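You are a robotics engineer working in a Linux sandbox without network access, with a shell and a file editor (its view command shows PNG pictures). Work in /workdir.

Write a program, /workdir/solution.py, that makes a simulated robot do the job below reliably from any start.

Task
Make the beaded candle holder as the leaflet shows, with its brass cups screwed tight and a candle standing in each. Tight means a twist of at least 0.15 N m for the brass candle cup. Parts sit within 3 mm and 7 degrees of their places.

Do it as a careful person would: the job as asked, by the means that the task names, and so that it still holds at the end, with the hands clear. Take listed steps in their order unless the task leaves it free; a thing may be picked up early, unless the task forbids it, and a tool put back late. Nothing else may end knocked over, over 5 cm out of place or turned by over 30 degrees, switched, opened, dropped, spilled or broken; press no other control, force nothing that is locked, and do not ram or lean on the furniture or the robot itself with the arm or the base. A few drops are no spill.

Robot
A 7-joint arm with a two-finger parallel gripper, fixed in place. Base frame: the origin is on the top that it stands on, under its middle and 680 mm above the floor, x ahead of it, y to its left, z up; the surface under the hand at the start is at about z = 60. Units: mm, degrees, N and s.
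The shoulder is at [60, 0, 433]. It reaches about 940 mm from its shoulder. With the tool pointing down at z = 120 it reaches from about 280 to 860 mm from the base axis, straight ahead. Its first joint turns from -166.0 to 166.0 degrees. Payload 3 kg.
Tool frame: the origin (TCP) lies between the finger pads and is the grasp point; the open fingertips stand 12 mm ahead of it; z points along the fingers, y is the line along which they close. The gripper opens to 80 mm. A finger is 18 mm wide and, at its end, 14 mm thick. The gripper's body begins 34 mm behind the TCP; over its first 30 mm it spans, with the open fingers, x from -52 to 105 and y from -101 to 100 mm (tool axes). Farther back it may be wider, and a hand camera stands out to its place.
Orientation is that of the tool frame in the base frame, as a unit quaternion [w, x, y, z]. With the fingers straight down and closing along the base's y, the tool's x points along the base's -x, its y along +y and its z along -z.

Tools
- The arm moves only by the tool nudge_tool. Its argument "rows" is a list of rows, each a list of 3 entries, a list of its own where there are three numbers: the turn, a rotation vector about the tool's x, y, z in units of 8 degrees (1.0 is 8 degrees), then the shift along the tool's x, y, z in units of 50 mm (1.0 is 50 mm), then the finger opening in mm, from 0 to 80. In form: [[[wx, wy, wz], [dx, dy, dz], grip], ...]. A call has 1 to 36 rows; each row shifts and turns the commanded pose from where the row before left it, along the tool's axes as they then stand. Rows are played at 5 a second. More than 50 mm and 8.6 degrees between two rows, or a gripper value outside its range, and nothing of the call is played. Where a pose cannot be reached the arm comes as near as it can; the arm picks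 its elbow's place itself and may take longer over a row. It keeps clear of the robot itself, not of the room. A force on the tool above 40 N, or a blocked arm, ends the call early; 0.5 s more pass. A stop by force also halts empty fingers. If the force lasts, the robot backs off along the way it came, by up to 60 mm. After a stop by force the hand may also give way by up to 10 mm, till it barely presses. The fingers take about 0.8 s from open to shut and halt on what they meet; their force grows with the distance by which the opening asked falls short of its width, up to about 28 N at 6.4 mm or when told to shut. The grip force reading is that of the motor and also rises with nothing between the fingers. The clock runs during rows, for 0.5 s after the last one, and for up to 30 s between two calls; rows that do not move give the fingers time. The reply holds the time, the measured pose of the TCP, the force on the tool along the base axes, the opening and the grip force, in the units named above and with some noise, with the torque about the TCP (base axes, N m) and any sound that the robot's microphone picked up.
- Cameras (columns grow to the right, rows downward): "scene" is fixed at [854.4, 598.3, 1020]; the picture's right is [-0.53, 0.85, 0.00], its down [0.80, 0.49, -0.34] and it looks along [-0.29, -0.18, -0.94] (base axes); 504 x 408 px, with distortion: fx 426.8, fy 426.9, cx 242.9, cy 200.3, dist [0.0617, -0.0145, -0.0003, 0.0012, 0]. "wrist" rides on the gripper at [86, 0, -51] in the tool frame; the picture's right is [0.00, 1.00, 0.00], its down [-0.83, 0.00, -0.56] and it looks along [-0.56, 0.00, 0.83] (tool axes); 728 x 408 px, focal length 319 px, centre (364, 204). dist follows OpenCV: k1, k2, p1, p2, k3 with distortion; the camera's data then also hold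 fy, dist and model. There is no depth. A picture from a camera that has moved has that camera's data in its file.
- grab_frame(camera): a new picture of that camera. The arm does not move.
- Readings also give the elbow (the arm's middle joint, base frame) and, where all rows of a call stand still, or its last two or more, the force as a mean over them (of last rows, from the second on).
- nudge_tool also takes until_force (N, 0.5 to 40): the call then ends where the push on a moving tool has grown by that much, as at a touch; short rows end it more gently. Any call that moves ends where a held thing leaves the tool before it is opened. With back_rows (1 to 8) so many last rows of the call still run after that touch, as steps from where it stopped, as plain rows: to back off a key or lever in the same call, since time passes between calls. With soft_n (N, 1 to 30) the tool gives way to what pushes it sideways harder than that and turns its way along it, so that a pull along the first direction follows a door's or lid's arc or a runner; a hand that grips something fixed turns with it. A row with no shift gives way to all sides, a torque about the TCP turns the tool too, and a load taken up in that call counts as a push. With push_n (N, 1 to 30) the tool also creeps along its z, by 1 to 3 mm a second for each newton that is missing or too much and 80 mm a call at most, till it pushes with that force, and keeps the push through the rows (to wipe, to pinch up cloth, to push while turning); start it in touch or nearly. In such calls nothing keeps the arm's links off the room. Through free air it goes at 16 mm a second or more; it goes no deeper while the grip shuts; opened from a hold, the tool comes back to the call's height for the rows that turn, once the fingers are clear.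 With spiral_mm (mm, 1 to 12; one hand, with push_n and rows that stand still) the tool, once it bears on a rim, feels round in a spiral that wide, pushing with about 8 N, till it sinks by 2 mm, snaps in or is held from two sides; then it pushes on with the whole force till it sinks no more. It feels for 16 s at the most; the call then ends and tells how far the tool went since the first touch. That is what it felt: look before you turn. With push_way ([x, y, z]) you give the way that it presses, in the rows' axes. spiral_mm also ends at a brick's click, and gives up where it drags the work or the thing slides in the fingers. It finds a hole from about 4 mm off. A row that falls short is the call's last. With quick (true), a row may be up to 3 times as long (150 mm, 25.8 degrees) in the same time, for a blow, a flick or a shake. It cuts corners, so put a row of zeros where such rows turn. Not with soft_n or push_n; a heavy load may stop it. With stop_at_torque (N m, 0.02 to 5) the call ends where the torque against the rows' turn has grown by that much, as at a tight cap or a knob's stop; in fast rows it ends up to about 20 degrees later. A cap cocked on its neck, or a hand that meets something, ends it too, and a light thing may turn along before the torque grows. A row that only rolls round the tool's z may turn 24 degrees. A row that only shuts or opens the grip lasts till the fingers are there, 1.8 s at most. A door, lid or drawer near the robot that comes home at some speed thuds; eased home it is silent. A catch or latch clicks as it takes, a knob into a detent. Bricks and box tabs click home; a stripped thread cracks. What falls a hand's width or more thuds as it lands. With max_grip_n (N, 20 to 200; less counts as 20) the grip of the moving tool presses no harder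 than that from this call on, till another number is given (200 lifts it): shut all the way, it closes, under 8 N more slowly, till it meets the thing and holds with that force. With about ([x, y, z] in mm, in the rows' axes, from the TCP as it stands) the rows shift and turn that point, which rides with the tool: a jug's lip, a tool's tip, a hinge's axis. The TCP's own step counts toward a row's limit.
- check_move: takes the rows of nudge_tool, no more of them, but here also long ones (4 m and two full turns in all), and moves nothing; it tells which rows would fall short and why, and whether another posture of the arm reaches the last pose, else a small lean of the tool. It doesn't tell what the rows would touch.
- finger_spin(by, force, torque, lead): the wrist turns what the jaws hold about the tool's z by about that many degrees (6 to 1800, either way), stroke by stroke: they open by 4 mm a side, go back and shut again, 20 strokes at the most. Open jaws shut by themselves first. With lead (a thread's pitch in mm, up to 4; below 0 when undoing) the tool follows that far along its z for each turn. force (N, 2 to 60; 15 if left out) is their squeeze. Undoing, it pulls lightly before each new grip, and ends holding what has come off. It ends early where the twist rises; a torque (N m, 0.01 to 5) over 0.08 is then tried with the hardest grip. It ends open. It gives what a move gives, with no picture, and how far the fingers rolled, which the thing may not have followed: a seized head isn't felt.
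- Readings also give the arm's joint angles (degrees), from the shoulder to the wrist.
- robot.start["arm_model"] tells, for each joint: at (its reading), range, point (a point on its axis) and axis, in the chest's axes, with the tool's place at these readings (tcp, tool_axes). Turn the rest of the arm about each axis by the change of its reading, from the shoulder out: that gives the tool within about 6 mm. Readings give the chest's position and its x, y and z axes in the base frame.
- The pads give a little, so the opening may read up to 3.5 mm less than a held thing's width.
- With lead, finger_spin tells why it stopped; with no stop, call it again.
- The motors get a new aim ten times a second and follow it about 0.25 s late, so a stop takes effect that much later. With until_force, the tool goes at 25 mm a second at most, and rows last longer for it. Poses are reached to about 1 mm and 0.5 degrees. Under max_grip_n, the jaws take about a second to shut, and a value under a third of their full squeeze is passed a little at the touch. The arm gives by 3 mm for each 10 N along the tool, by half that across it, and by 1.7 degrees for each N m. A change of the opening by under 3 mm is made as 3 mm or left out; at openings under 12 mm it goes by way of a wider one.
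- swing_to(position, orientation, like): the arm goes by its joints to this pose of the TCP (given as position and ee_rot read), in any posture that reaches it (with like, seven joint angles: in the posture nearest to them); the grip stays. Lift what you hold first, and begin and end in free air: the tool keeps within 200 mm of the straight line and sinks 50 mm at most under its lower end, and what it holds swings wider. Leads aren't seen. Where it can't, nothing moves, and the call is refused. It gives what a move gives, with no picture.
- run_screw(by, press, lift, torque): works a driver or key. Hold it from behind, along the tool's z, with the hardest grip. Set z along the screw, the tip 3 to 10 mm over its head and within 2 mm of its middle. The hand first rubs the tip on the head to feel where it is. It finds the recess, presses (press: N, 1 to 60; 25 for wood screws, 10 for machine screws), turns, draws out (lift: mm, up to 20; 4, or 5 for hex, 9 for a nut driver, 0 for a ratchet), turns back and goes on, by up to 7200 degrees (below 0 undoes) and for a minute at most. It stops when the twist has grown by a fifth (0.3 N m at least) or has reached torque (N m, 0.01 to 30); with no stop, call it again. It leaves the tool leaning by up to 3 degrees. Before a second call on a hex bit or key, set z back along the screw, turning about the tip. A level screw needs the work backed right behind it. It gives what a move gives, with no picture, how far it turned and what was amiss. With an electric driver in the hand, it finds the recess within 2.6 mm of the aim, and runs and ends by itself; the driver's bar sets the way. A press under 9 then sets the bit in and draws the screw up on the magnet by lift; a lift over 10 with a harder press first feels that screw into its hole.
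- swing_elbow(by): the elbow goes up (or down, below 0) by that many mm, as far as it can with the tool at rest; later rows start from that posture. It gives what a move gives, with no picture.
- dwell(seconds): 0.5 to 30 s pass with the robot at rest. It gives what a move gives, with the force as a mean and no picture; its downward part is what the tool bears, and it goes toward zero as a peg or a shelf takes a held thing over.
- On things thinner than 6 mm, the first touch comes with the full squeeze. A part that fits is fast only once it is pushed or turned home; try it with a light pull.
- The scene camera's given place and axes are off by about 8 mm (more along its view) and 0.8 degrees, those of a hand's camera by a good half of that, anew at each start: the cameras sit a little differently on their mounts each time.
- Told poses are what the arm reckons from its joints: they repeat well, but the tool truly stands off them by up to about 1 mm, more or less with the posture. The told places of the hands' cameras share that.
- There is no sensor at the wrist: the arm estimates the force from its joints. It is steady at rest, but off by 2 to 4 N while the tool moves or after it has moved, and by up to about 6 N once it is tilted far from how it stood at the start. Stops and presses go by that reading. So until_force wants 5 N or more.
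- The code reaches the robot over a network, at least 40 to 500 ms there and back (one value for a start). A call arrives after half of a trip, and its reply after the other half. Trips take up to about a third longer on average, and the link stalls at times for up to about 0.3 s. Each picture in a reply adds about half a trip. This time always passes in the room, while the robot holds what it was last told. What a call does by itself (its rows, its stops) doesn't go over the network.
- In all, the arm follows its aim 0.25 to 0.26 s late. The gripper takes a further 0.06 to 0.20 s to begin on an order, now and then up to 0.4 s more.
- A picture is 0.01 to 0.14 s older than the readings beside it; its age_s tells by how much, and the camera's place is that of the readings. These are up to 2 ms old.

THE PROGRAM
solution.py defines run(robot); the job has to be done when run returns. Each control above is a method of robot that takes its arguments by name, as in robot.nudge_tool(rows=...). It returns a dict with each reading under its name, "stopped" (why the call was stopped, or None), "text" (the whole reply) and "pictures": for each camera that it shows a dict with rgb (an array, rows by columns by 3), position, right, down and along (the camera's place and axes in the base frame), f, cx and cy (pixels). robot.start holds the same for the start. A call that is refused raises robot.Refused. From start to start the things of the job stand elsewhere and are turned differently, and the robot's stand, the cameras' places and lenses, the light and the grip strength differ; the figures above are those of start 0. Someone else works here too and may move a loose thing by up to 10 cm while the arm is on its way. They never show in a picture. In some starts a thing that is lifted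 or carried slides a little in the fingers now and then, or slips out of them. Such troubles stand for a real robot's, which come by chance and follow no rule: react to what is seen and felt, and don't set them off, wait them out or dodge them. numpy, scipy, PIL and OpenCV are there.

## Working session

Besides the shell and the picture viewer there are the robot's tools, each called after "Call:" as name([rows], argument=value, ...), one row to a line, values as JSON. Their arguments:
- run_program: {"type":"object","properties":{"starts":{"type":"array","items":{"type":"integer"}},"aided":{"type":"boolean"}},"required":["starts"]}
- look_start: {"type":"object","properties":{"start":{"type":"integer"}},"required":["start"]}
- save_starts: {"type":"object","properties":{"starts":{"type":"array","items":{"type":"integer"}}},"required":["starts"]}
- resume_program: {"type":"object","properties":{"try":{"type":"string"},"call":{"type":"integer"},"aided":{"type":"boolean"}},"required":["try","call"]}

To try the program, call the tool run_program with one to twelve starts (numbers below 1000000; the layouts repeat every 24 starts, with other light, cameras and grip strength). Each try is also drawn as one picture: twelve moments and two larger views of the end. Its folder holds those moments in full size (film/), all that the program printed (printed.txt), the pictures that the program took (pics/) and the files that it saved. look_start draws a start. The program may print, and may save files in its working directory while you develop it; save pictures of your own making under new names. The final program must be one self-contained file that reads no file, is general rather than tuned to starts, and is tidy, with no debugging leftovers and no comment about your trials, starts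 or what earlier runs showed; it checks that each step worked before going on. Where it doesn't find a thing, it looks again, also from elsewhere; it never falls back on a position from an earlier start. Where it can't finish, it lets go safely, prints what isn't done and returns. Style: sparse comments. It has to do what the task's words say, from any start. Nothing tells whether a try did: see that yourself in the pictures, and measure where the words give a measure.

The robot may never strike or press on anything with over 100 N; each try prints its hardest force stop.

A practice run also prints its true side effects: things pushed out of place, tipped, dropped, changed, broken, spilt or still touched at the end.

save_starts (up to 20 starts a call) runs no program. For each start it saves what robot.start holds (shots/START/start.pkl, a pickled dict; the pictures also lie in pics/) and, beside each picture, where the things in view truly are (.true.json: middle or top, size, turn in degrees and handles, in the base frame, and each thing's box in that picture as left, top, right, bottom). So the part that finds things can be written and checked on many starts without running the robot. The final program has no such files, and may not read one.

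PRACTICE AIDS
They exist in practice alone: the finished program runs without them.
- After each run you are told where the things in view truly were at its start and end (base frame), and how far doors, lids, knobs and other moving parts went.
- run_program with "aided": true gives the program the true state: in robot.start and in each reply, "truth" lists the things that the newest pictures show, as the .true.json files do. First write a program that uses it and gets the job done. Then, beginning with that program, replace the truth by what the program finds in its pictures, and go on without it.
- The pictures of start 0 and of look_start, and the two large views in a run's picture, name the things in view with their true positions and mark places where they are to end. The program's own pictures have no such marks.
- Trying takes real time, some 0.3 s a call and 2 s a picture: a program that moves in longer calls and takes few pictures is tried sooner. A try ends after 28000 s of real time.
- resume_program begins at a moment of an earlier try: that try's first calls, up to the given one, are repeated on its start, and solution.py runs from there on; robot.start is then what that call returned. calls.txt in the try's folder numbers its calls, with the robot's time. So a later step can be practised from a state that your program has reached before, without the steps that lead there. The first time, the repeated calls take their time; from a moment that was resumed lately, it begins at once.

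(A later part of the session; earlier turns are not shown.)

View /workdir/v/t.png

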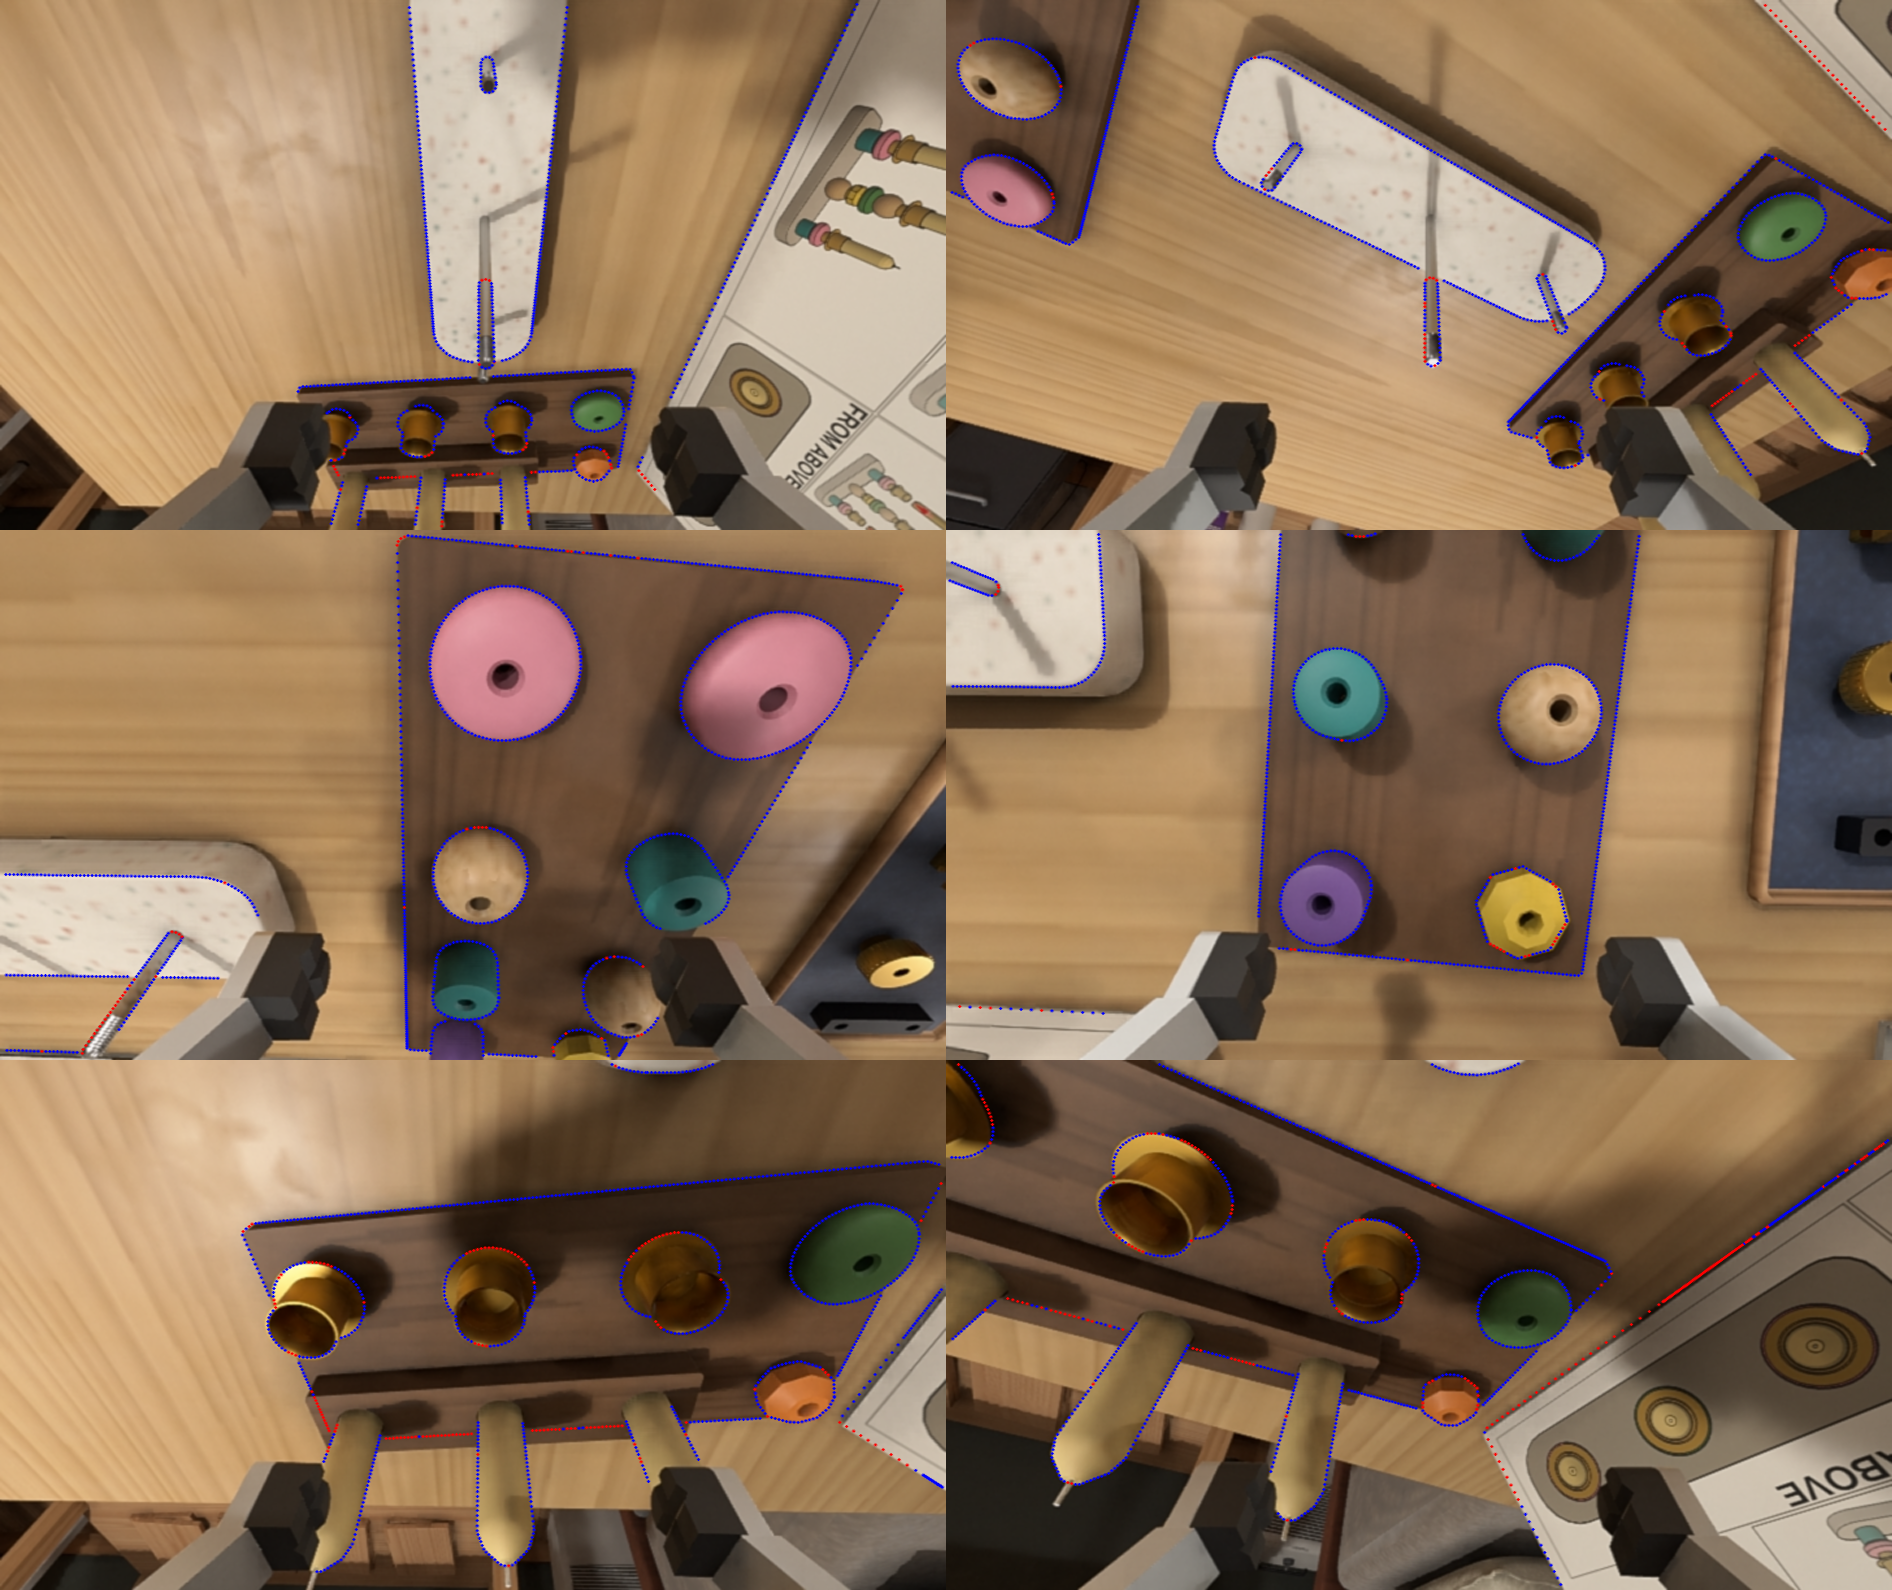

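```bash
cd /workdir; ls; ls dev runs; cat dev/a_kin.py
```

```text
crop.py
dev
mont.py
pics
runs
shots
solution.py
start0
v
dev:
W.pkl
a_kin.py
b_things.py
c_view.py
colours.pkl
colours.py
e1.py
e2.py
e3.py
e4.py
e5.py
e6.py
e7.py
hand.py
kin0.py
lib0.py
lib1.py
meas.py
meas2.py
shapefit.py
shapefit2.py
t_reach.py
x15.npy

runs:
003_start15
004_start15
005_start15
006_start20
007_start15
008_start15
009_start15
010_start15
011_start15
012_start15
013_start15
014_start15
015_start15
016_start0
016_start1
016_start10
016_start12
016_start13
016_start15
016_start19
016_start2
016_start20
016_start22
016_start3
016_start7
016_start9
from itertools import product

import cv2
import numpy as np
from scipy.spatial.transform import Rotation

UP = np.array([0.0, 0.0, 1.0])


def unit(v):
    return v / np.linalg.norm(v, axis=-1, keepdims=True)


def wrap(angle, period=360.0):
    return (angle + period / 2) % period - period / 2


def heading(v):
    return float(np.degrees(np.arctan2(v[1], v[0])))


def turn(axis, angle):
    c, s = np.cos(np.radians(angle)), np.sin(np.radians(angle))
    i, j = (axis + 1) % 3, (axis + 2) % 3
    m = np.eye(3)
    m[i, i], m[i, j], m[j, i], m[j, j] = c, -s, s, c
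    return m


def from_rotvec(v):
    return Rotation.from_rotvec(v, degrees=True).as_matrix()


def to_rotvec(m):
    return Rotation.from_matrix(m).as_rotvec(degrees=True)


def facing(yaw, tilt=0.0):
    """Tool axes with the camera looking towards yaw and the fingers leaning that way by tilt."""
    return turn(2, yaw) @ turn(1, -tilt) @ np.diag([-1.0, 1.0, -1.0])


def yaw_tilt(rot):
    yaw = heading(rot[:, 1]) - 90
    ahead = turn(2, yaw)[:, 0]
    return yaw, float(np.degrees(np.arctan2(rot[:, 2] @ ahead, -rot[2, 2])))


# ---------------------------------------------------------------- the arm and its room

SHOULDER = np.array([60.0, 0.0, 433.0])
LINKS = [(0, 0, 0), (0, 0, -90), (0, 316, 90), (82.5, 0, 90), (-82.5, 384, -90), (0, 0, 90), (88, 0, 90)]
LIMITS = np.array([[-164, 164], [-99, 99], [-164, 164], [6, 174], [-164, 164], [-33, 179], [-209, 119]])
UPPER, FORE = np.hypot(316, 82.5), np.hypot(384, 82.5)
UPPER_BEND, FORE_BEND = np.arctan2(82.5, 316), np.arctan2(82.5, 384)
# link, two ends in its frame, radius
CAPSULES = [(2, (0, 0, -316), (0, 0, -70), 57), (2, (0, 0, -70), (82, 50, 0), 56),
            (3, (0, 0, -57), (0, 0, 57), 56), (3, (0, 0, 50), (-82, 100, 0), 56),
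            (4, (0, 0, -260), (0, 0, -200), 56), (4, (0, 0, -200), (0, 80, -60), 42),
            (4, (0, 80, -60), (0, 80, 0), 50), (5, (0, 0, 0), (88, 10, 0), 52),
            (6, (0, 0, -30), (0, 0, 62), 46)]
# low and high corners in the tool frame
HAND = np.array([[(-21, -101, -60), (21, 101, -34)], [(-30, -103, -145), (30, 103, -60)],
                 [(-52, -18, -77), (-21, 18, -36)], [(78, -14, -80), (114, 14, -43)],
                 [(21, -6, -98), (86, 6, -62)]], float)


def link_frames(joints):
    q = joints
    place, rot, frames = SHOULDER, np.eye(3), []
    for (a, d, twist), angle in zip(LINKS, (q[0], q[1], q[2], -q[3], q[4], 180 - q[5], q[6] + 45)):
        place = place + rot[:, 0] * a
        rot = rot @ turn(0, twist)
        place = place + rot[:, 2] * d
        rot = rot @ turn(2, angle)
        frames.append((place, rot))
    return frames


def solve_joints(place, rot):
    """The posture for a tool pose with the elbow as upright as the joints allow, or None."""
    def dot(a, b):
        return (a * b).sum(-1, keepdims=True)

    def angle_about(axis, a, b):
        return np.degrees(np.arctan2(dot(np.cross(a, b), axis), dot(a, b)))

    q7 = np.tile(np.arange(LIMITS[6, 0] + 4, LIMITS[6, 1] - 3, 1.0), 2)[:, None]
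    side = np.repeat([1.0, -1.0], len(q7) // 2)[:, None]
    z7 = rot[:, 2]
    x6 = -np.cos(np.radians(q7)) * rot[:, 0] + np.sin(np.radians(q7)) * rot[:, 1]
    z6 = np.cross(z7, x6)
    line = place - 207 * z7 - 88 * x6 - SHOULDER
    span = np.linalg.norm(line, axis=1, keepdims=True)
    line = line / span
    with np.errstate(invalid="ignore", divide="ignore"):
        at_shoulder = np.arccos((UPPER ** 2 + span ** 2 - FORE ** 2) / (2 * UPPER * span)) + UPPER_BEND
        at_wrist = np.arccos((FORE ** 2 + span ** 2 - UPPER ** 2) / (2 * FORE * span)) + FORE_BEND
        along = dot(line, z6)
        across = unit(z6 - along * line)
        share = along / np.tan(at_wrist) / np.sqrt(1 - along ** 2)
        out = share * across + side * np.sqrt(1 - share ** 2) * np.cross(line, across)
        z3 = np.cos(at_shoulder) * line + np.sin(at_shoulder) * out
        z5 = np.cos(at_wrist) * line - np.sin(at_wrist) * out
        z4 = np.cross(line, out)
        flip = np.sign(dot(z3[:, :2], line[:, :2]))
        q1 = np.arctan2(flip * z3[:, 1:2], flip * z3[:, :1])
        z2 = np.hstack([-np.sin(q1), np.cos(q1), 0 * q1])
        q = np.hstack([np.degrees(q1), flip * np.degrees(np.arccos(z3[:, 2:])), angle_about(z3, -z2, z4),
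                       np.degrees(at_shoulder + at_wrist), angle_about(z5, z4, z6),
                       wrap(angle_about(z6, z7, z5) - 70) + 70, q7])
        swivel = np.degrees(np.arccos(np.clip(dot(out, unit(UP - line[:, 2:] * line)), -1, 1)))[:, 0]
        ok = ((q > LIMITS[:, 0] + 2) & (q < LIMITS[:, 1] - 2)).all(1) & (swivel < 50) & (abs(q[:, 4]) < 100)
    if not ok.any():
        return None
    return q[ok][np.argmin(swivel[ok] + 0.1 * abs(q[ok, 4]))]


def finger_boxes(opening):
    half = opening / 2
    boxes = np.array([[(-9, half, -6), (9, half + 14.5, 12)], [(-10, half + 6, -14), (10, half + 20, -6)],
                      [(-11, half + 9, -34), (11, half + 27, -14)]], float)
    return np.concatenate([boxes, np.sort(boxes * [1, -1, 1], axis=1)])


def hand_gap(place, rot, opening, points, floor):
    boxes = np.concatenate([HAND, finger_boxes(opening)])
    middle, half = boxes.mean(1), (boxes[:, 1] - boxes[:, 0]) / 2
    gap = (place[2] + middle @ rot[2] - half @ abs(rot[2])).min() - floor
    local = (points - place) @ rot
    local = local[(abs(local - (30, 0, -65)) < (130, 150, 125)).all(1)]
    if len(local):
        d = abs(local[:, None] - middle) - half
        gap = min(gap, (np.linalg.norm(np.maximum(d, 0), axis=2) + np.minimum(d.max(2), 0)).min())
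    return gap


def arm_gap(joints, points):
    frames, gap = link_frames(joints), np.inf
    for link, a, b, radius in CAPSULES:
        origin, rot = frames[link]
        a, ab = origin + rot @ a, rot @ np.subtract(b, a)
        d = points - a
        d -= np.clip(d @ ab / (ab @ ab), 0, 1)[:, None] * ab
        gap = min(gap, np.sqrt((d * d).sum(1).min()) - radius)
    return gap
```

```bash
cd /workdir; cat dev/b_things.py; cat dev/c_view.py
```

```text
# ---------------------------------------------------------------- the things

def lathe(profile, sides=40):
    angles = np.linspace(0, 2 * np.pi, sides, endpoint=False)
    return np.array([(r * np.cos(a), r * np.sin(a), z) for r, z in profile for a in angles])


def bead(half, height, sides=40):
    return lathe(half + [(r, height - z) for r, z in half], sides)


def plate(length, width, levels, radii=(2, 2)):
    points = []
    for k, (sx, sy) in enumerate([(1, 1), (-1, 1), (-1, -1), (1, -1)]):
        r = radii[sx > 0]
        for a in np.radians(np.linspace(0, 90, 12) + 90 * k):
            x, y = sx * (length / 2 - r) + r * np.cos(a), sy * (width / 2 - r) + r * np.sin(a)
            points += [(x, y, z) for z in levels]
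    return np.array(points)


def sheet(width, lean, height, step=20):
    return np.array([(x, lean * s, height * s) for x in np.linspace(-width / 2, width / 2, int(width / step) + 1)
                     for s in np.linspace(0, 1, 16)])


# ---------------------------------------------------------------- seeing

class Body:
    """A thing of a known kind; place is the middle of its foot, and its lowest `sunk` mm are out of sight."""

    def __init__(self, kind, place, rot=np.eye(3), sunk=0):
        self.kind, self.place, self.rot, self.sunk = kind, np.array(place, float), rot, sunk

    def at(self, local):
        return self.place + np.asarray(local, float) @ self.rot.T

    def pieces(self):
        return [self.at(piece) for piece in self.kind.pieces]

    def copy(self):
        return Body(self.kind, self.place, self.rot, self.sunk)

    @property
    def middle(self):
        return self.at((0, 0, self.kind.height / 2))


class Lens:
    """What is learnt about the hand's camera: the error of its mount and the colour of white."""

    def __init__(self):
        self.mount, self.white = np.zeros(6), None


class View:
    def __init__(self, picture, lens, place, rot, opening):
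        self.rgb = cv2.GaussianBlur(np.asarray(picture["rgb"], np.float32), (0, 0), 0.6) + 6
        self.told_eye = np.array(picture["position"], float)
        self.told_axes = np.column_stack([picture["right"], picture["down"], picture["along"]])
        self.focal, self.centre = picture["f"], np.array([picture["cx"], picture["cy"]])
        self.lens, self.slack = lens, np.zeros(3)
        self.fingers = [place + np.array(list(product(*box.T))) @ rot.T for box in finger_boxes(opening)]
        self.refresh()

    def refresh(self):
        self.eye = self.told_eye + self.told_axes @ self.lens.mount[:3] + self.slack
        self.axes = self.told_axes @ from_rotvec(self.lens.mount[3:])
        self.blind = np.ones(self.rgb.shape[:2], np.uint8)
        self.blind[3:-3, 3:-3] = 0
        for box in self.fingers:
            self.paint(self.blind, box, 5)

    def project(self, points):
        local = (points - self.eye) @ self.axes
        return local[..., :2] / np.maximum(local[..., 2:], 1) * self.focal + self.centre

    def hull(self, points):
        points = points[(points - self.eye) @ self.axes[:, 2] > 15]
        if len(points) < 3:
            return points[:0]
        return points[cv2.convexHull(self.project(points).astype(np.float32), returnPoints=False)[:, 0]]

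    def paint(self, mask, points, rim=0):
        corners = np.round(self.project(self.hull(points))).astype(np.int32)
        if len(corners):
            cv2.fillConvexPoly(mask, corners, 1)
            if rim:
                cv2.polylines(mask, [corners], True, 1, rim)

    def colours(self, pixels):
        return cv2.remap(self.rgb, pixels.astype(np.float32), None, cv2.INTER_LINEAR, borderMode=cv2.BORDER_REPLICATE)

    def cover(self, body, others):
        """Mask of what the fingers and nearer things hide of the body."""
        mask = self.blind.copy()
        distance = np.linalg.norm(body.middle - self.eye)
        for other in others:
            nearer = other.middle[2] > body.middle[2] if body.kind.flat else (
                not other.kind.flat and np.linalg.norm(other.middle - self.eye) < distance)
            if other is not body and nearer:
                for piece in other.pieces():
                    self.paint(mask, piece, 5)
        return mask

    def outline(self, body, mask=None, spacing=3.0):
        """Points of the body's contour and its outward normals in the picture."""
        pieces, points, normals = body.pieces(), [np.zeros((0, 3))], [np.zeros((0, 2))]
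        for piece in pieces:
            ends = self.hull(piece)
            if len(ends) < 3:
                continue
            ends = np.vstack([ends, ends[:1]])
            sides = np.diff(self.project(ends), axis=0)
            lengths = np.linalg.norm(sides, axis=1)
            marks = np.r_[0, np.cumsum(lengths)]
            way = np.arange(0, marks[-1] - 0.01, max(spacing, marks[-1] / 3000))
            k = np.searchsorted(marks, way, "right") - 1
            found = ends[k] + ((way - marks[k]) / lengths[k])[:, None] * (ends[k + 1] - ends[k])
            keep = (found - body.place) @ body.rot[:, 2] > (body.sunk or -np.inf)
            if mask is not None:
                hidden = mask.copy()
                for other in pieces:
                    if other is not piece:
                        self.paint(hidden, other)
                keep &= ~masked(hidden, self.project(found))
            points.append(found[keep])
            normals.append((sides[k] / lengths[k, None] @ [[0, -1], [1, 0]])[keep])
        return np.concatenate(points), np.concatenate(normals)

    def edges(self, kind, pixels, normals, reach):
        """How far along each normal the picture's edge lies; nan where there is none."""
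        steps = np.arange(-reach - 3, reach + 3.01, 0.5)
        line = pixels[:, None] + steps[:, None] * normals[:, None]
        side = normals[:, None, ::-1] * (1, -1)
        strip = (self.colours(line - side) + self.colours(line) + self.colours(line + side)) / 3
        strength = contrast((strip[:, 2:] - strip[:, :-2]) / strip.mean(1, keepdims=True))[:, 3:-3]
        like = kind.likeness(strip / self.lens.white)
        steps = steps[4:-4]
        weight = (0.25 + like[:, :-8] * (1 - 0.6 * like[:, 8:])) * np.exp(-0.5 * (steps / reach) ** 2)
        peak = (strength[:, 1:-1] >= strength[:, :-2]) & (strength[:, 1:-1] >= strength[:, 2:])
        k = np.argmax(peak * (np.minimum(strength, 0.25 + 0.2 * strength) * weight)[:, 1:-1], axis=1) + 1
        a, b, c = (strength[np.arange(len(k)), k + j] for j in (-1, 0, 1))
        offsets = steps[k] + 0.25 * (a - c) / np.minimum(a - 2 * b + c, -1e-9)
        return np.where((b >= np.maximum(a, c)) & (b > 0.03), offsets, np.nan)

    def measure(self, body, others, reach):
        """Contour points, their misses in pixels and the pixels gained per mm of shift."""
        points, normals = self.outline(body, self.cover(body, others))
        if len(points) < 8:
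            return np.zeros((0, 3)), np.zeros(0), np.zeros((0, 3))
        pixels = self.project(points)
        depth = (points - self.eye) @ self.axes[:, 2]
        gain = np.column_stack([normals * self.focal, -((pixels - self.centre) * normals).sum(1)]) / depth[:, None]
        return points, self.edges(body.kind, pixels, normals, reach), gain @ self.axes.T


def masked(mask, pixels):
    column = np.clip(np.round(pixels[..., 0]), 0, mask.shape[1] - 1).astype(int)
    row = np.clip(np.round(pixels[..., 1]), 0, mask.shape[0] - 1).astype(int)
    return mask[row, column] > 0


def contrast(change):
    """Size of a relative change of colour, with shading counting less than hue."""
    shade = change.mean(-1)
    return np.sqrt(5 * ((change - shade[..., None]) ** 2).sum(-1) + 0.3 * shade ** 2)


class Loose:
    """Bodies that move as one, with the shifts and turns (one sigma each) that they are free to make."""

    def __init__(self, bodies, shifts, turns=(), pivot=None):
        self.bodies, self.pivot = bodies, bodies[0].middle if pivot is None else np.array(pivot)
        self.ways = np.array([np.r_[s, 0, 0, 0] for s in shifts] + [np.r_[0, 0, 0, t] for t in turns])

    def columns(self, points, gain):
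        return np.hstack([gain, np.radians(np.cross(points - self.pivot, gain))]) @ self.ways.T

    def move(self, amounts, lift):
        step = amounts @ self.ways
        shift, rot = step[:3] + lift * UP, from_rotvec(step[3:])
        for body in self.bodies:
            body.place, body.rot = self.pivot + shift + rot @ (body.place - self.pivot), rot @ body.rot
        self.pivot = self.pivot + shift


def resting(bodies):
    kind = bodies[0].kind
    turns = [] if kind.round and abs(bodies[0].rot[2, 2]) > 0.99 else [20 * UP]
    return Loose(bodies, [(20, 0, 0), (0, 20, 0)], turns)


def fit(views, groups, others, reaches=(8, 4, 2, 2), calibrate=False):
    """Moves the groups till their contours lie on the edges. When calibrating, the camera's mount
    and the height of everything are free too; the change of height is returned."""
    starts = np.cumsum([0] + [len(group.ways) for group in groups])
    extra = np.r_[30, 5, 5, 5, 1, 1, 1, np.full(3 * len(views), 0.3)] if calibrate else np.zeros(0)
    n = starts[-1]
    total, raised = np.zeros(n + len(extra)), 0.0
    for reach in reaches:
        rows, misses = [], []
        for (v, view), (g, group) in product(enumerate(views), enumerate(groups)):
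            for body in group.bodies:
                points, miss, gain = view.measure(body, others, reach)
                seen = ~np.isnan(miss)
                points, gain = points[seen], gain[seen]
                block = np.zeros((len(points), len(total)))
                block[:, starts[g]:starts[g + 1]] = group.columns(points, gain)
                if calibrate:
                    spin = np.radians(np.cross(points - view.eye, gain))
                    block[:, n:n + 7] = np.hstack([gain[:, 2:], -gain @ view.axes, -spin @ view.axes])
                    block[:, n + 7 + 3 * v:n + 10 + 3 * v] = -gain
                    block[:, n:] *= extra
                rows.append(block)
                misses.append(miss[seen])
        rows, misses, step = np.concatenate(rows), np.concatenate(misses), np.zeros(len(total))
        for scale in (reach, reach / 2, reach / 3, reach / 4):
            weight = 0.16 / (1 + ((misses - rows @ step) / scale) ** 2)
            step = np.linalg.solve(rows.T * weight @ rows + np.eye(len(total)), rows.T @ (weight * misses) - total)
        total += step
        change = step[n:] * extra
        for g, group in enumerate(groups):
            group.move(step[starts[g]:starts[g + 1]], change[0] if calibrate else 0)
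        if calibrate:
            raised += change[0]
            views[0].lens.mount += change[1:7]
            for view, slack in zip(views, change[7:].reshape(-1, 3)):
                view.slack += slack
                view.refresh()
    return raised


def agreement(views, body, others):
    """The share of the body's visible contour that lies on an edge, and the length of that contour."""
    misses = np.concatenate([view.measure(body, others, 3)[1] for view in views])
    return (float((abs(np.nan_to_num(misses, nan=9)) < 1.0).mean()) if len(misses) else 0.0), len(misses)
```

```bash
cd /workdir; cat dev/lib1.py; cat dev/e7.py; cat dev/shapefit.py; cat dev/colours.py
```

```text
import time, pickle
np.set_printoptions(precision=2,suppress=True,linewidth=200)
def q2R(q): return Rotation.from_quat([q[1],q[2],q[3],q[0]]).as_matrix()
class Arm:
    def __init__(s,robot):
        s.r=robot; s.take(robot.start); s.grip=80 if s.w>78 else 0; s.sync(); s.n=0
    def sync(s): s.cp,s.cR=s.p.copy(),s.R.copy()
    def take(s,o):
        s.o=o; s.p=np.array(o['position'],float); s.R=q2R(o['ee_rot']); s.w=o['width']; s.q=np.array(o['joint angles']); return o
    def say(s,tag,full=False):
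        o=s.o; print(tag,'p',s.p,'err',s.p-s.cp,'rot',to_rotvec(s.cR.T@s.R).round(1),'F',o['contact_force'],'T',o['torque'],'w',s.w,o['gripper_force'],o['stopped'],'clk',o['clock'],{k:v for k,v in o.items() if k not in ('stopped','text','clock','position','ee_rot','contact_force','torque','width','gripper_force','joint angles','elbow','chest position','chest axes','truth','pictures',"joints allow a turn about the tool's z of")})
        if full: print('   ',o['text'].replace('\n',' | '))
    def rows(s,p,yaw=None,tilt=None,step=45):
        y0,t0=yaw_tilt(s.cR)
        if hasattr(s,'yaw'): y0=s.yaw+wrap(y0-s.yaw)
        yaw=y0 if yaw is None else yaw; tilt=t0 if tilt is None else tilt; p0=s.cp.copy(); p=np.array(p,float)
        n=max(1,int(np.ceil(max(np.linalg.norm(p-p0)/step,np.hypot(yaw-y0,tilt-t0)/7.5)))); out=[]
        for i in range(1,n+1):
            R=facing(y0+(yaw-y0)*i/n,t0+(tilt-t0)*i/n); P=p0+(p-p0)*i/n
            out.append([(to_rotvec(s.cR.T@R)/8).tolist(),(s.cR.T@(P-s.cp)/50).tolist(),float(s.grip)]); s.cp,s.cR=P,R
        s.yaw=yaw
        return out
    def go(s,p,yaw=None,tilt=None,step=45,grip=None,tag='go',**k):
        if grip is not None: s.grip=grip
        rows=s.rows(p,yaw,tilt,step)
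        for i in range(0,len(rows),36):
            o=s.take(s.r.nudge_tool(rows=rows[i:i+36],**k))
            if o['stopped']: break
        if tag!='go' or o['stopped']: s.say(tag)
        if o['stopped']: s.sync()
        return o
    def hold(s,grip,n=1,tag='grip',**k):
        s.grip=grip; o=s.take(s.r.nudge_tool(rows=[[[0,0,0],[0,0,0],grip]]*n,**k)); s.say(tag); return o
    def snap(s,name,cam='wrist'):
        o=s.r.grab_frame(camera=cam); pic=o['pictures'][cam]
        pickle.dump({'pic':dict(pic),'p':s.p,'R':s.R,'w':s.w,'truth':o.get('truth')},open(name+'.pkl','wb'))
        cv2.imwrite(name+'.png',np.asarray(pic['rgb'])[...,::-1]); s.truth=o.get('truth')
        return pic
    def near(s,p,r=40):
        for t in s.truth or []:
            if np.linalg.norm((np.array(t['centre'])-p)[:2])<r: print('      truth',{k:v for k,v in t.items() if k not in('size','box')})
    def swing(s,p,yaw,tilt=0):
        R=facing(yaw,tilt); p=np.array(p,float); q=solve_joints(p,R); qq=Rotation.from_matrix(R).as_quat(); c=s.o['clock']; q0=s.q
        s.take(s.r.swing_to(position=p.tolist(),orientation=[qq[3],*qq[:3]],like=q.tolist())); s.cp,s.cR,s.yaw=p,R,yaw
        print('swing dq',s.q-q,'err',s.p-p,'dt %.1f'%(s.o['clock']-c),'maxdq %.0f'%abs(q-q0).max(),s.o['stopped'])
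    def say(s,tag,full=False):
        o=s.o; print(tag,'p',s.p,'e',s.p-s.cp,'r',to_rotvec(s.cR.T@s.R).round(1),'F',o['contact_force'],'Tz',o['torque'][2],'w',s.w,(o['stopped'] or '')[:70],'clk',o['clock'],{k:v for k,v in o.items() if not k.startswith('stop') and k not in ('text','clock','position','ee_rot','contact_force','torque','width','gripper_force','joint angles','elbow','chest position','chest axes','truth','pictures',"joints allow a turn about the tool's z of")} or '')
        if full: print('   ',o['text'].replace('\n',' | '))
    def near(s,p,word):
        c=[t for t in s.truth or [] if word in t['name']]
        if c:
            t=min(c,key=lambda t:np.linalg.norm(np.array(t['centre'])-p)); print('      truth',[v for k,v in t.items() if k not in('size','box')]); return t
def run(robot):
    a=Arm(robot); T={}
    def snap(n,cam='wrist'):
        a.snap(n,cam)
        for t in a.truth or []: T[(t['name'],tuple(t['centre']))]=t
    def sw(p,yaw,tilt):
        if solve_joints(np.array(p,float),facing(yaw,tilt)) is None: print('no',p,yaw,tilt); return False
        R=facing(yaw,tilt); p=np.array(p,float); q=solve_joints(p,R); qq=Rotation.from_matrix(R).as_quat()
        try: a.take(robot.swing_to(position=p.tolist(),orientation=[qq[3],*qq[:3]],like=q.tolist()))
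        except robot.Refused as e: print('refused',e); return False
        if a.o['stopped']: print(a.o['stopped'])
        a.sync(); return True
    p=robot.start['pictures']['scene']; C=np.array(p['position']); d=np.array(p['along']); c=C+d*(30-C[2])/d[2]
    az=heading(c-SHOULDER)
    a.go([a.p[0],a.p[1],430])
    for i,(da,r) in enumerate([(-20,540),(0,430),(0,620),(20,540)]):
        if sw(turn(2,az+da)@[r,0,430]+[60,0,0],az+da+180,-34): snap(f'top{i}')
    snap('scene','scene')
    b=[t for t in T.values() if 'terrazzo' in t['name']]
    if not b: print('no base',[k[0] for k in T]); return
    b=b[0]; B=np.array(b['centre'])-[0,0,64]; Rb=turn(2,b['yaw']); az=heading(B-SHOULDER)
    sw(B+[0,0,360],az+180,0)
    for i,(dy,t) in enumerate([(180,-30),(180,0),(120,-10),(70,0),(0,10),(0,-25),(-70,0)]):
        if sw(B+Rb@[0,-30,0]+[0,0,220]-turn(2,az+dy)@[max(0,60+t*2),0,0],az+dy,t): snap(f'cal{i}')
    for i,x in enumerate((-220,220)):
        P=B+Rb@[x,-40,0]+[0,0,220]; az=heading(P-SHOULDER); r=np.hypot(*(P-SHOULDER)[:2])
        sw(B+Rb@[0,-40,280],az+90,0)
        if r<400: ok=sw(P+turn(2,az)@[60,0,0],az,-25)
        else: ok=sw(P-turn(2,az)@[40,0,0],az+180,-30)
        if ok: snap(f'board{i}')
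    pickle.dump(list(T.values()),open('truth.pkl','wb'))
import pickle,glob,sys,time,json
exec(''.join(open(f'/workdir/dev/{f}.py').read() for f in ('a_kin','b_things','c_view')))
np.set_printoptions(precision=2,suppress=True,linewidth=200)
class K:
    def __init__(s,name,f,p,height,flat=False,round=True): s.name,s.f,s.p,s.height,s.flat,s.round=name,f,np.array(p,float),height,flat,round; s.build()
    def build(s): s.pieces=s.f(s.p)
    def likeness(s,c): return np.zeros(c.shape[:-1])
def arc(r,zc,h,n=6,a0=0): return [(r[0]+(r[1]-r[0])*np.cos(a),zc-h*np.sin(a)) for a in np.radians(np.linspace(a0,90,n))]
KS={
'drum':K('drum',lambda p:[bead([(p[0]-p[2],p[3]),(p[0]-.3*p[2],p[3]+.3*p[1]),(p[0],p[3]+p[1])],24)],[14.7,2,2,0],24),
'saucer':K('saucer',lambda p:[bead([(p[0],8),(p[1],6),(p[2],4.2),(p[3],2.6),(p[4],1.2),(p[5],0.1)],16)],[20.35,20.2,19.6,18.4,16.4,12],16),
'ball':K('ball',lambda p:[bead([(p[0],15),(p[1],11.5),(p[2],8),(p[3],5),(p[4],2.5),(p[5],0)],30)],[17,16.6,15.5,13.7,11.4,8],30),
'facet':K('facet',lambda p:[bead([(p[0],p[1]),(p[2],p[3])],22,8)],[16,6,8,0],22,round=False),
'cup':K('cup',lambda p:[lathe([(p[0],0),(p[0],11)]),lathe([(p[1],p[2]),(p[1],p[3])]),lathe([(p[4],13),(p[4],p[5])])],[9,18.7,10.7,13,12.9,32.8],33),
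'candle':K('candle',lambda p:[lathe([(p[0]-p[1],0),(p[0],p[2]),(p[0],p[3]),(p[4],80),(p[5],p[6])])],[11.1,1.5,3,74,8.5,3.5,86],86),
'base':K('base',lambda p:[plate(p[0],p[1],[p[2]],(p[3],p[4]))],[229.4,65.6,22.3,16.4,28.4],24,True,False),
'board':K('board',lambda p:[plate(p[0],p[1],[p[2],p[3]])],[132,272,0,8],8,True,False),
'rod':K('rod',lambda p:[lathe([(p[0],-46),(p[0],-p[1]),(p[2],p[3])],16)],[3,1.5,1.8,0],-10),
'leaflet':K('leaflet',lambda p:[sheet(p[0],p[1],p[2])],[420,140,265],265,False,False)}
def kind(n):
    for w,k in [('drum','drum'),('saucer','saucer'),('ball','ball'),('faceted','facet'),('cup','cup'),('beeswax','candle'),('terrazzo','base'),(' board','board'),('leaflet','leaflet')]:
        if w in n: return KS[k]
def load(f,lens):
    d=pickle.load(open(f,'rb')); v=View(d['pic'],lens,d['p'],d['R'],d['w']); v.name=f; v.d=d; return v
def draw(v,bodies,others,z=2):
    im=cv2.resize(np.clip(v.rgb[...,::-1]-6,0,255).astype(np.uint8),None,fx=z,fy=z,interpolation=cv2.INTER_CUBIC)
    for b in bodies:
        P,m,g=v.measure(b,others,3)
        for p,e in zip(v.project(P),m): cv2.circle(im,tuple(np.round((p*z+(z-1)/2)*8).astype(int)),7,(255,0,0) if abs(e)<1 else (0,0,255),-1,cv2.LINE_AA,3)
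    return im
def world(s):
    T=pickle.load(open(f'runs/016_start{s}/truth.pkl','rb')); B=[]
    for t in T:
        k=kind(t['name'])
        if k is None: continue
        b=Body(k,t['centre'][:2]+[t['foot_top_z'][0]],turn(2,t['yaw'])); b.name=t['name']
        if k.name=='leaflet': b.place=b.at((0,-96.5,0))
        b.true=b.place.copy(); b.sunk=19*(k.name=='candle'); B.append(b)
    return B
if __name__=='__main__':
    W={}
    for s in (0,1,2,3,7,9,10,12,13,19,20,22):
        lens=Lens(); lens.white=np.ones(3)*200; t0=time.time()
        V=[load(f,lens) for f in sorted(glob.glob(f'runs/016_start{s}/[tcb]*[0-9].pkl'))]
        B=world(s); base=[b for b in B if b.kind.name=='base'][0]
        rods=[Body(KS['rod'],base.at((x,0,z))) for x,z in((-78,70),(0,128),(78,70),(0,82))]
        use=[b for b in B if b.kind.name not in('leaflet','candle')]; O=[b for b in B if b.kind.name!='leaflet']+rods
        G=[resting([b]+(rods if b is base else [])) for b in use]
        dz=fit(V[-4:],G,O,(10,6,3),True); dz+=fit(V,G,O,(6,4,2,2),True)
        for b in B:
            if b not in use: b.place[2]+=dz; fit(V,[resting([b])],O)
        E=np.array([b.place-b.true for b in use])
        print(s,'dz %.2f'%dz,lens.mount,'err',E.mean(0)[:2],E.std(0)[:2],'slack',np.std([v.slack for v in V],0),{b.kind.name:round(agreement(V,b,O)[0],2) for b in B+rods},'%.1f'%(time.time()-t0))
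        W[s]=(lens.mount,[(v.name,v.slack) for v in V],[(b.kind.name,getattr(b,'name','rod'),b.place,b.rot) for b in B+rods])
        if s in(1,12): cv2.imwrite(f'v/fit{s}.png',np.vstack([np.hstack([draw(V[i],B+rods,O,1.3) for i in r]) for r in((0,1),(2,5),(10,11))]))
    pickle.dump(W,open('dev/W.pkl','wb'))
import sys; sys.path.insert(0,'dev')
from shapefit import *
import shapefit
W,P=pickle.load(open('dev/W.pkl','rb'))
for n,k in KS.items(): k.p=P[n]; k.build()
D={}
for s,(mount,vs,bs) in W.items():
    lens=Lens(); lens.mount=mount; V=[load(f,lens) for f,_ in vs]
    B=[Body(KS[k],p,r) for k,n,p,r in bs]; names=[n.split()[0] if 'board' not in n else 'board' for k,n,p,r in bs]; O=[b for b in B if b.kind.name!='leaflet']; d={}
    for v in V:
        allm=v.blind.copy()
        for b,n in zip(B,names):
            m=np.zeros_like(v.blind); bb=b
            if n=='beeswax': v.paint(m,b.at(b.kind.pieces[0].clip((-99,-99,20),99)))
            else:
                for p in b.pieces(): v.paint(m,p)
            for p in b.pieces(): v.paint(allm,p,9)
            m=(cv2.erode(m,np.ones((3,3)))>0)&(v.cover(b,O)==0); x=v.rgb[m]
            if len(x): d.setdefault(n,[]).append(x[np.random.randint(len(x),size=min(len(x),600))])
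        base=B[names.index('terrazzo')]; m=np.zeros_like(v.blind); v.paint(m,base.at(plate(560,300,[0])+[0,-50,0])); x=v.rgb[(m>0)&(allm==0)]
        if len(x): d.setdefault('table',[]).append(x[np.random.randint(len(x),size=600)])
    d={k:np.concatenate(x) for k,x in d.items()}; D[s]=d
    top=np.concatenate([v.rgb[v.blind==0] for v in V if 'top' in v.name or s==15]); w=np.median(top[top[:,2]>np.percentile(top[:,2],93)],0); d['white']=w
    print(s,'base',np.median(d['terrazzo'],0).round(),'top',w.round(),'table',np.median(d['table'],0).round(),np.median(d['table'],0)/w,np.median(d['terrazzo'],0)/w)
pickle.dump(D,open('dev/colours.pkl','wb'))
import matplotlib; matplotlib.use('Agg'); import matplotlib.pyplot as plt
fig,ax=plt.subplots(1,3,figsize=(20,9))
col=dict(teal='c',pink='hotpink',wooden='tan',yellow='gold',green='g',purple='purple',orange='orangered',brass='olive',beeswax='lime',terrazzo='gray',board='saddlebrown',table='r')
for n,c in col.items():
    x=np.concatenate([d[n]/d['white'] for d in D.values() if n in d]); x=x[np.random.randint(len(x),size=1500)]; l=np.log(x); a=l[:,0]-l[:,1]; b=l[:,1]-l[:,2]; y=l.mean(1)
    ax[0].scatter(a,b,s=2,c=c); ax[1].scatter(y,b,s=2,c=c); ax[2].scatter(y,a,s=2,c=c)
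    print(n,np.percentile(a,[5,50,95]),np.percentile(b,[5,50,95]),np.percentile(y,[5,50,95]))
plt.tight_layout(); plt.savefig('v/t.png',dpi=90)
```

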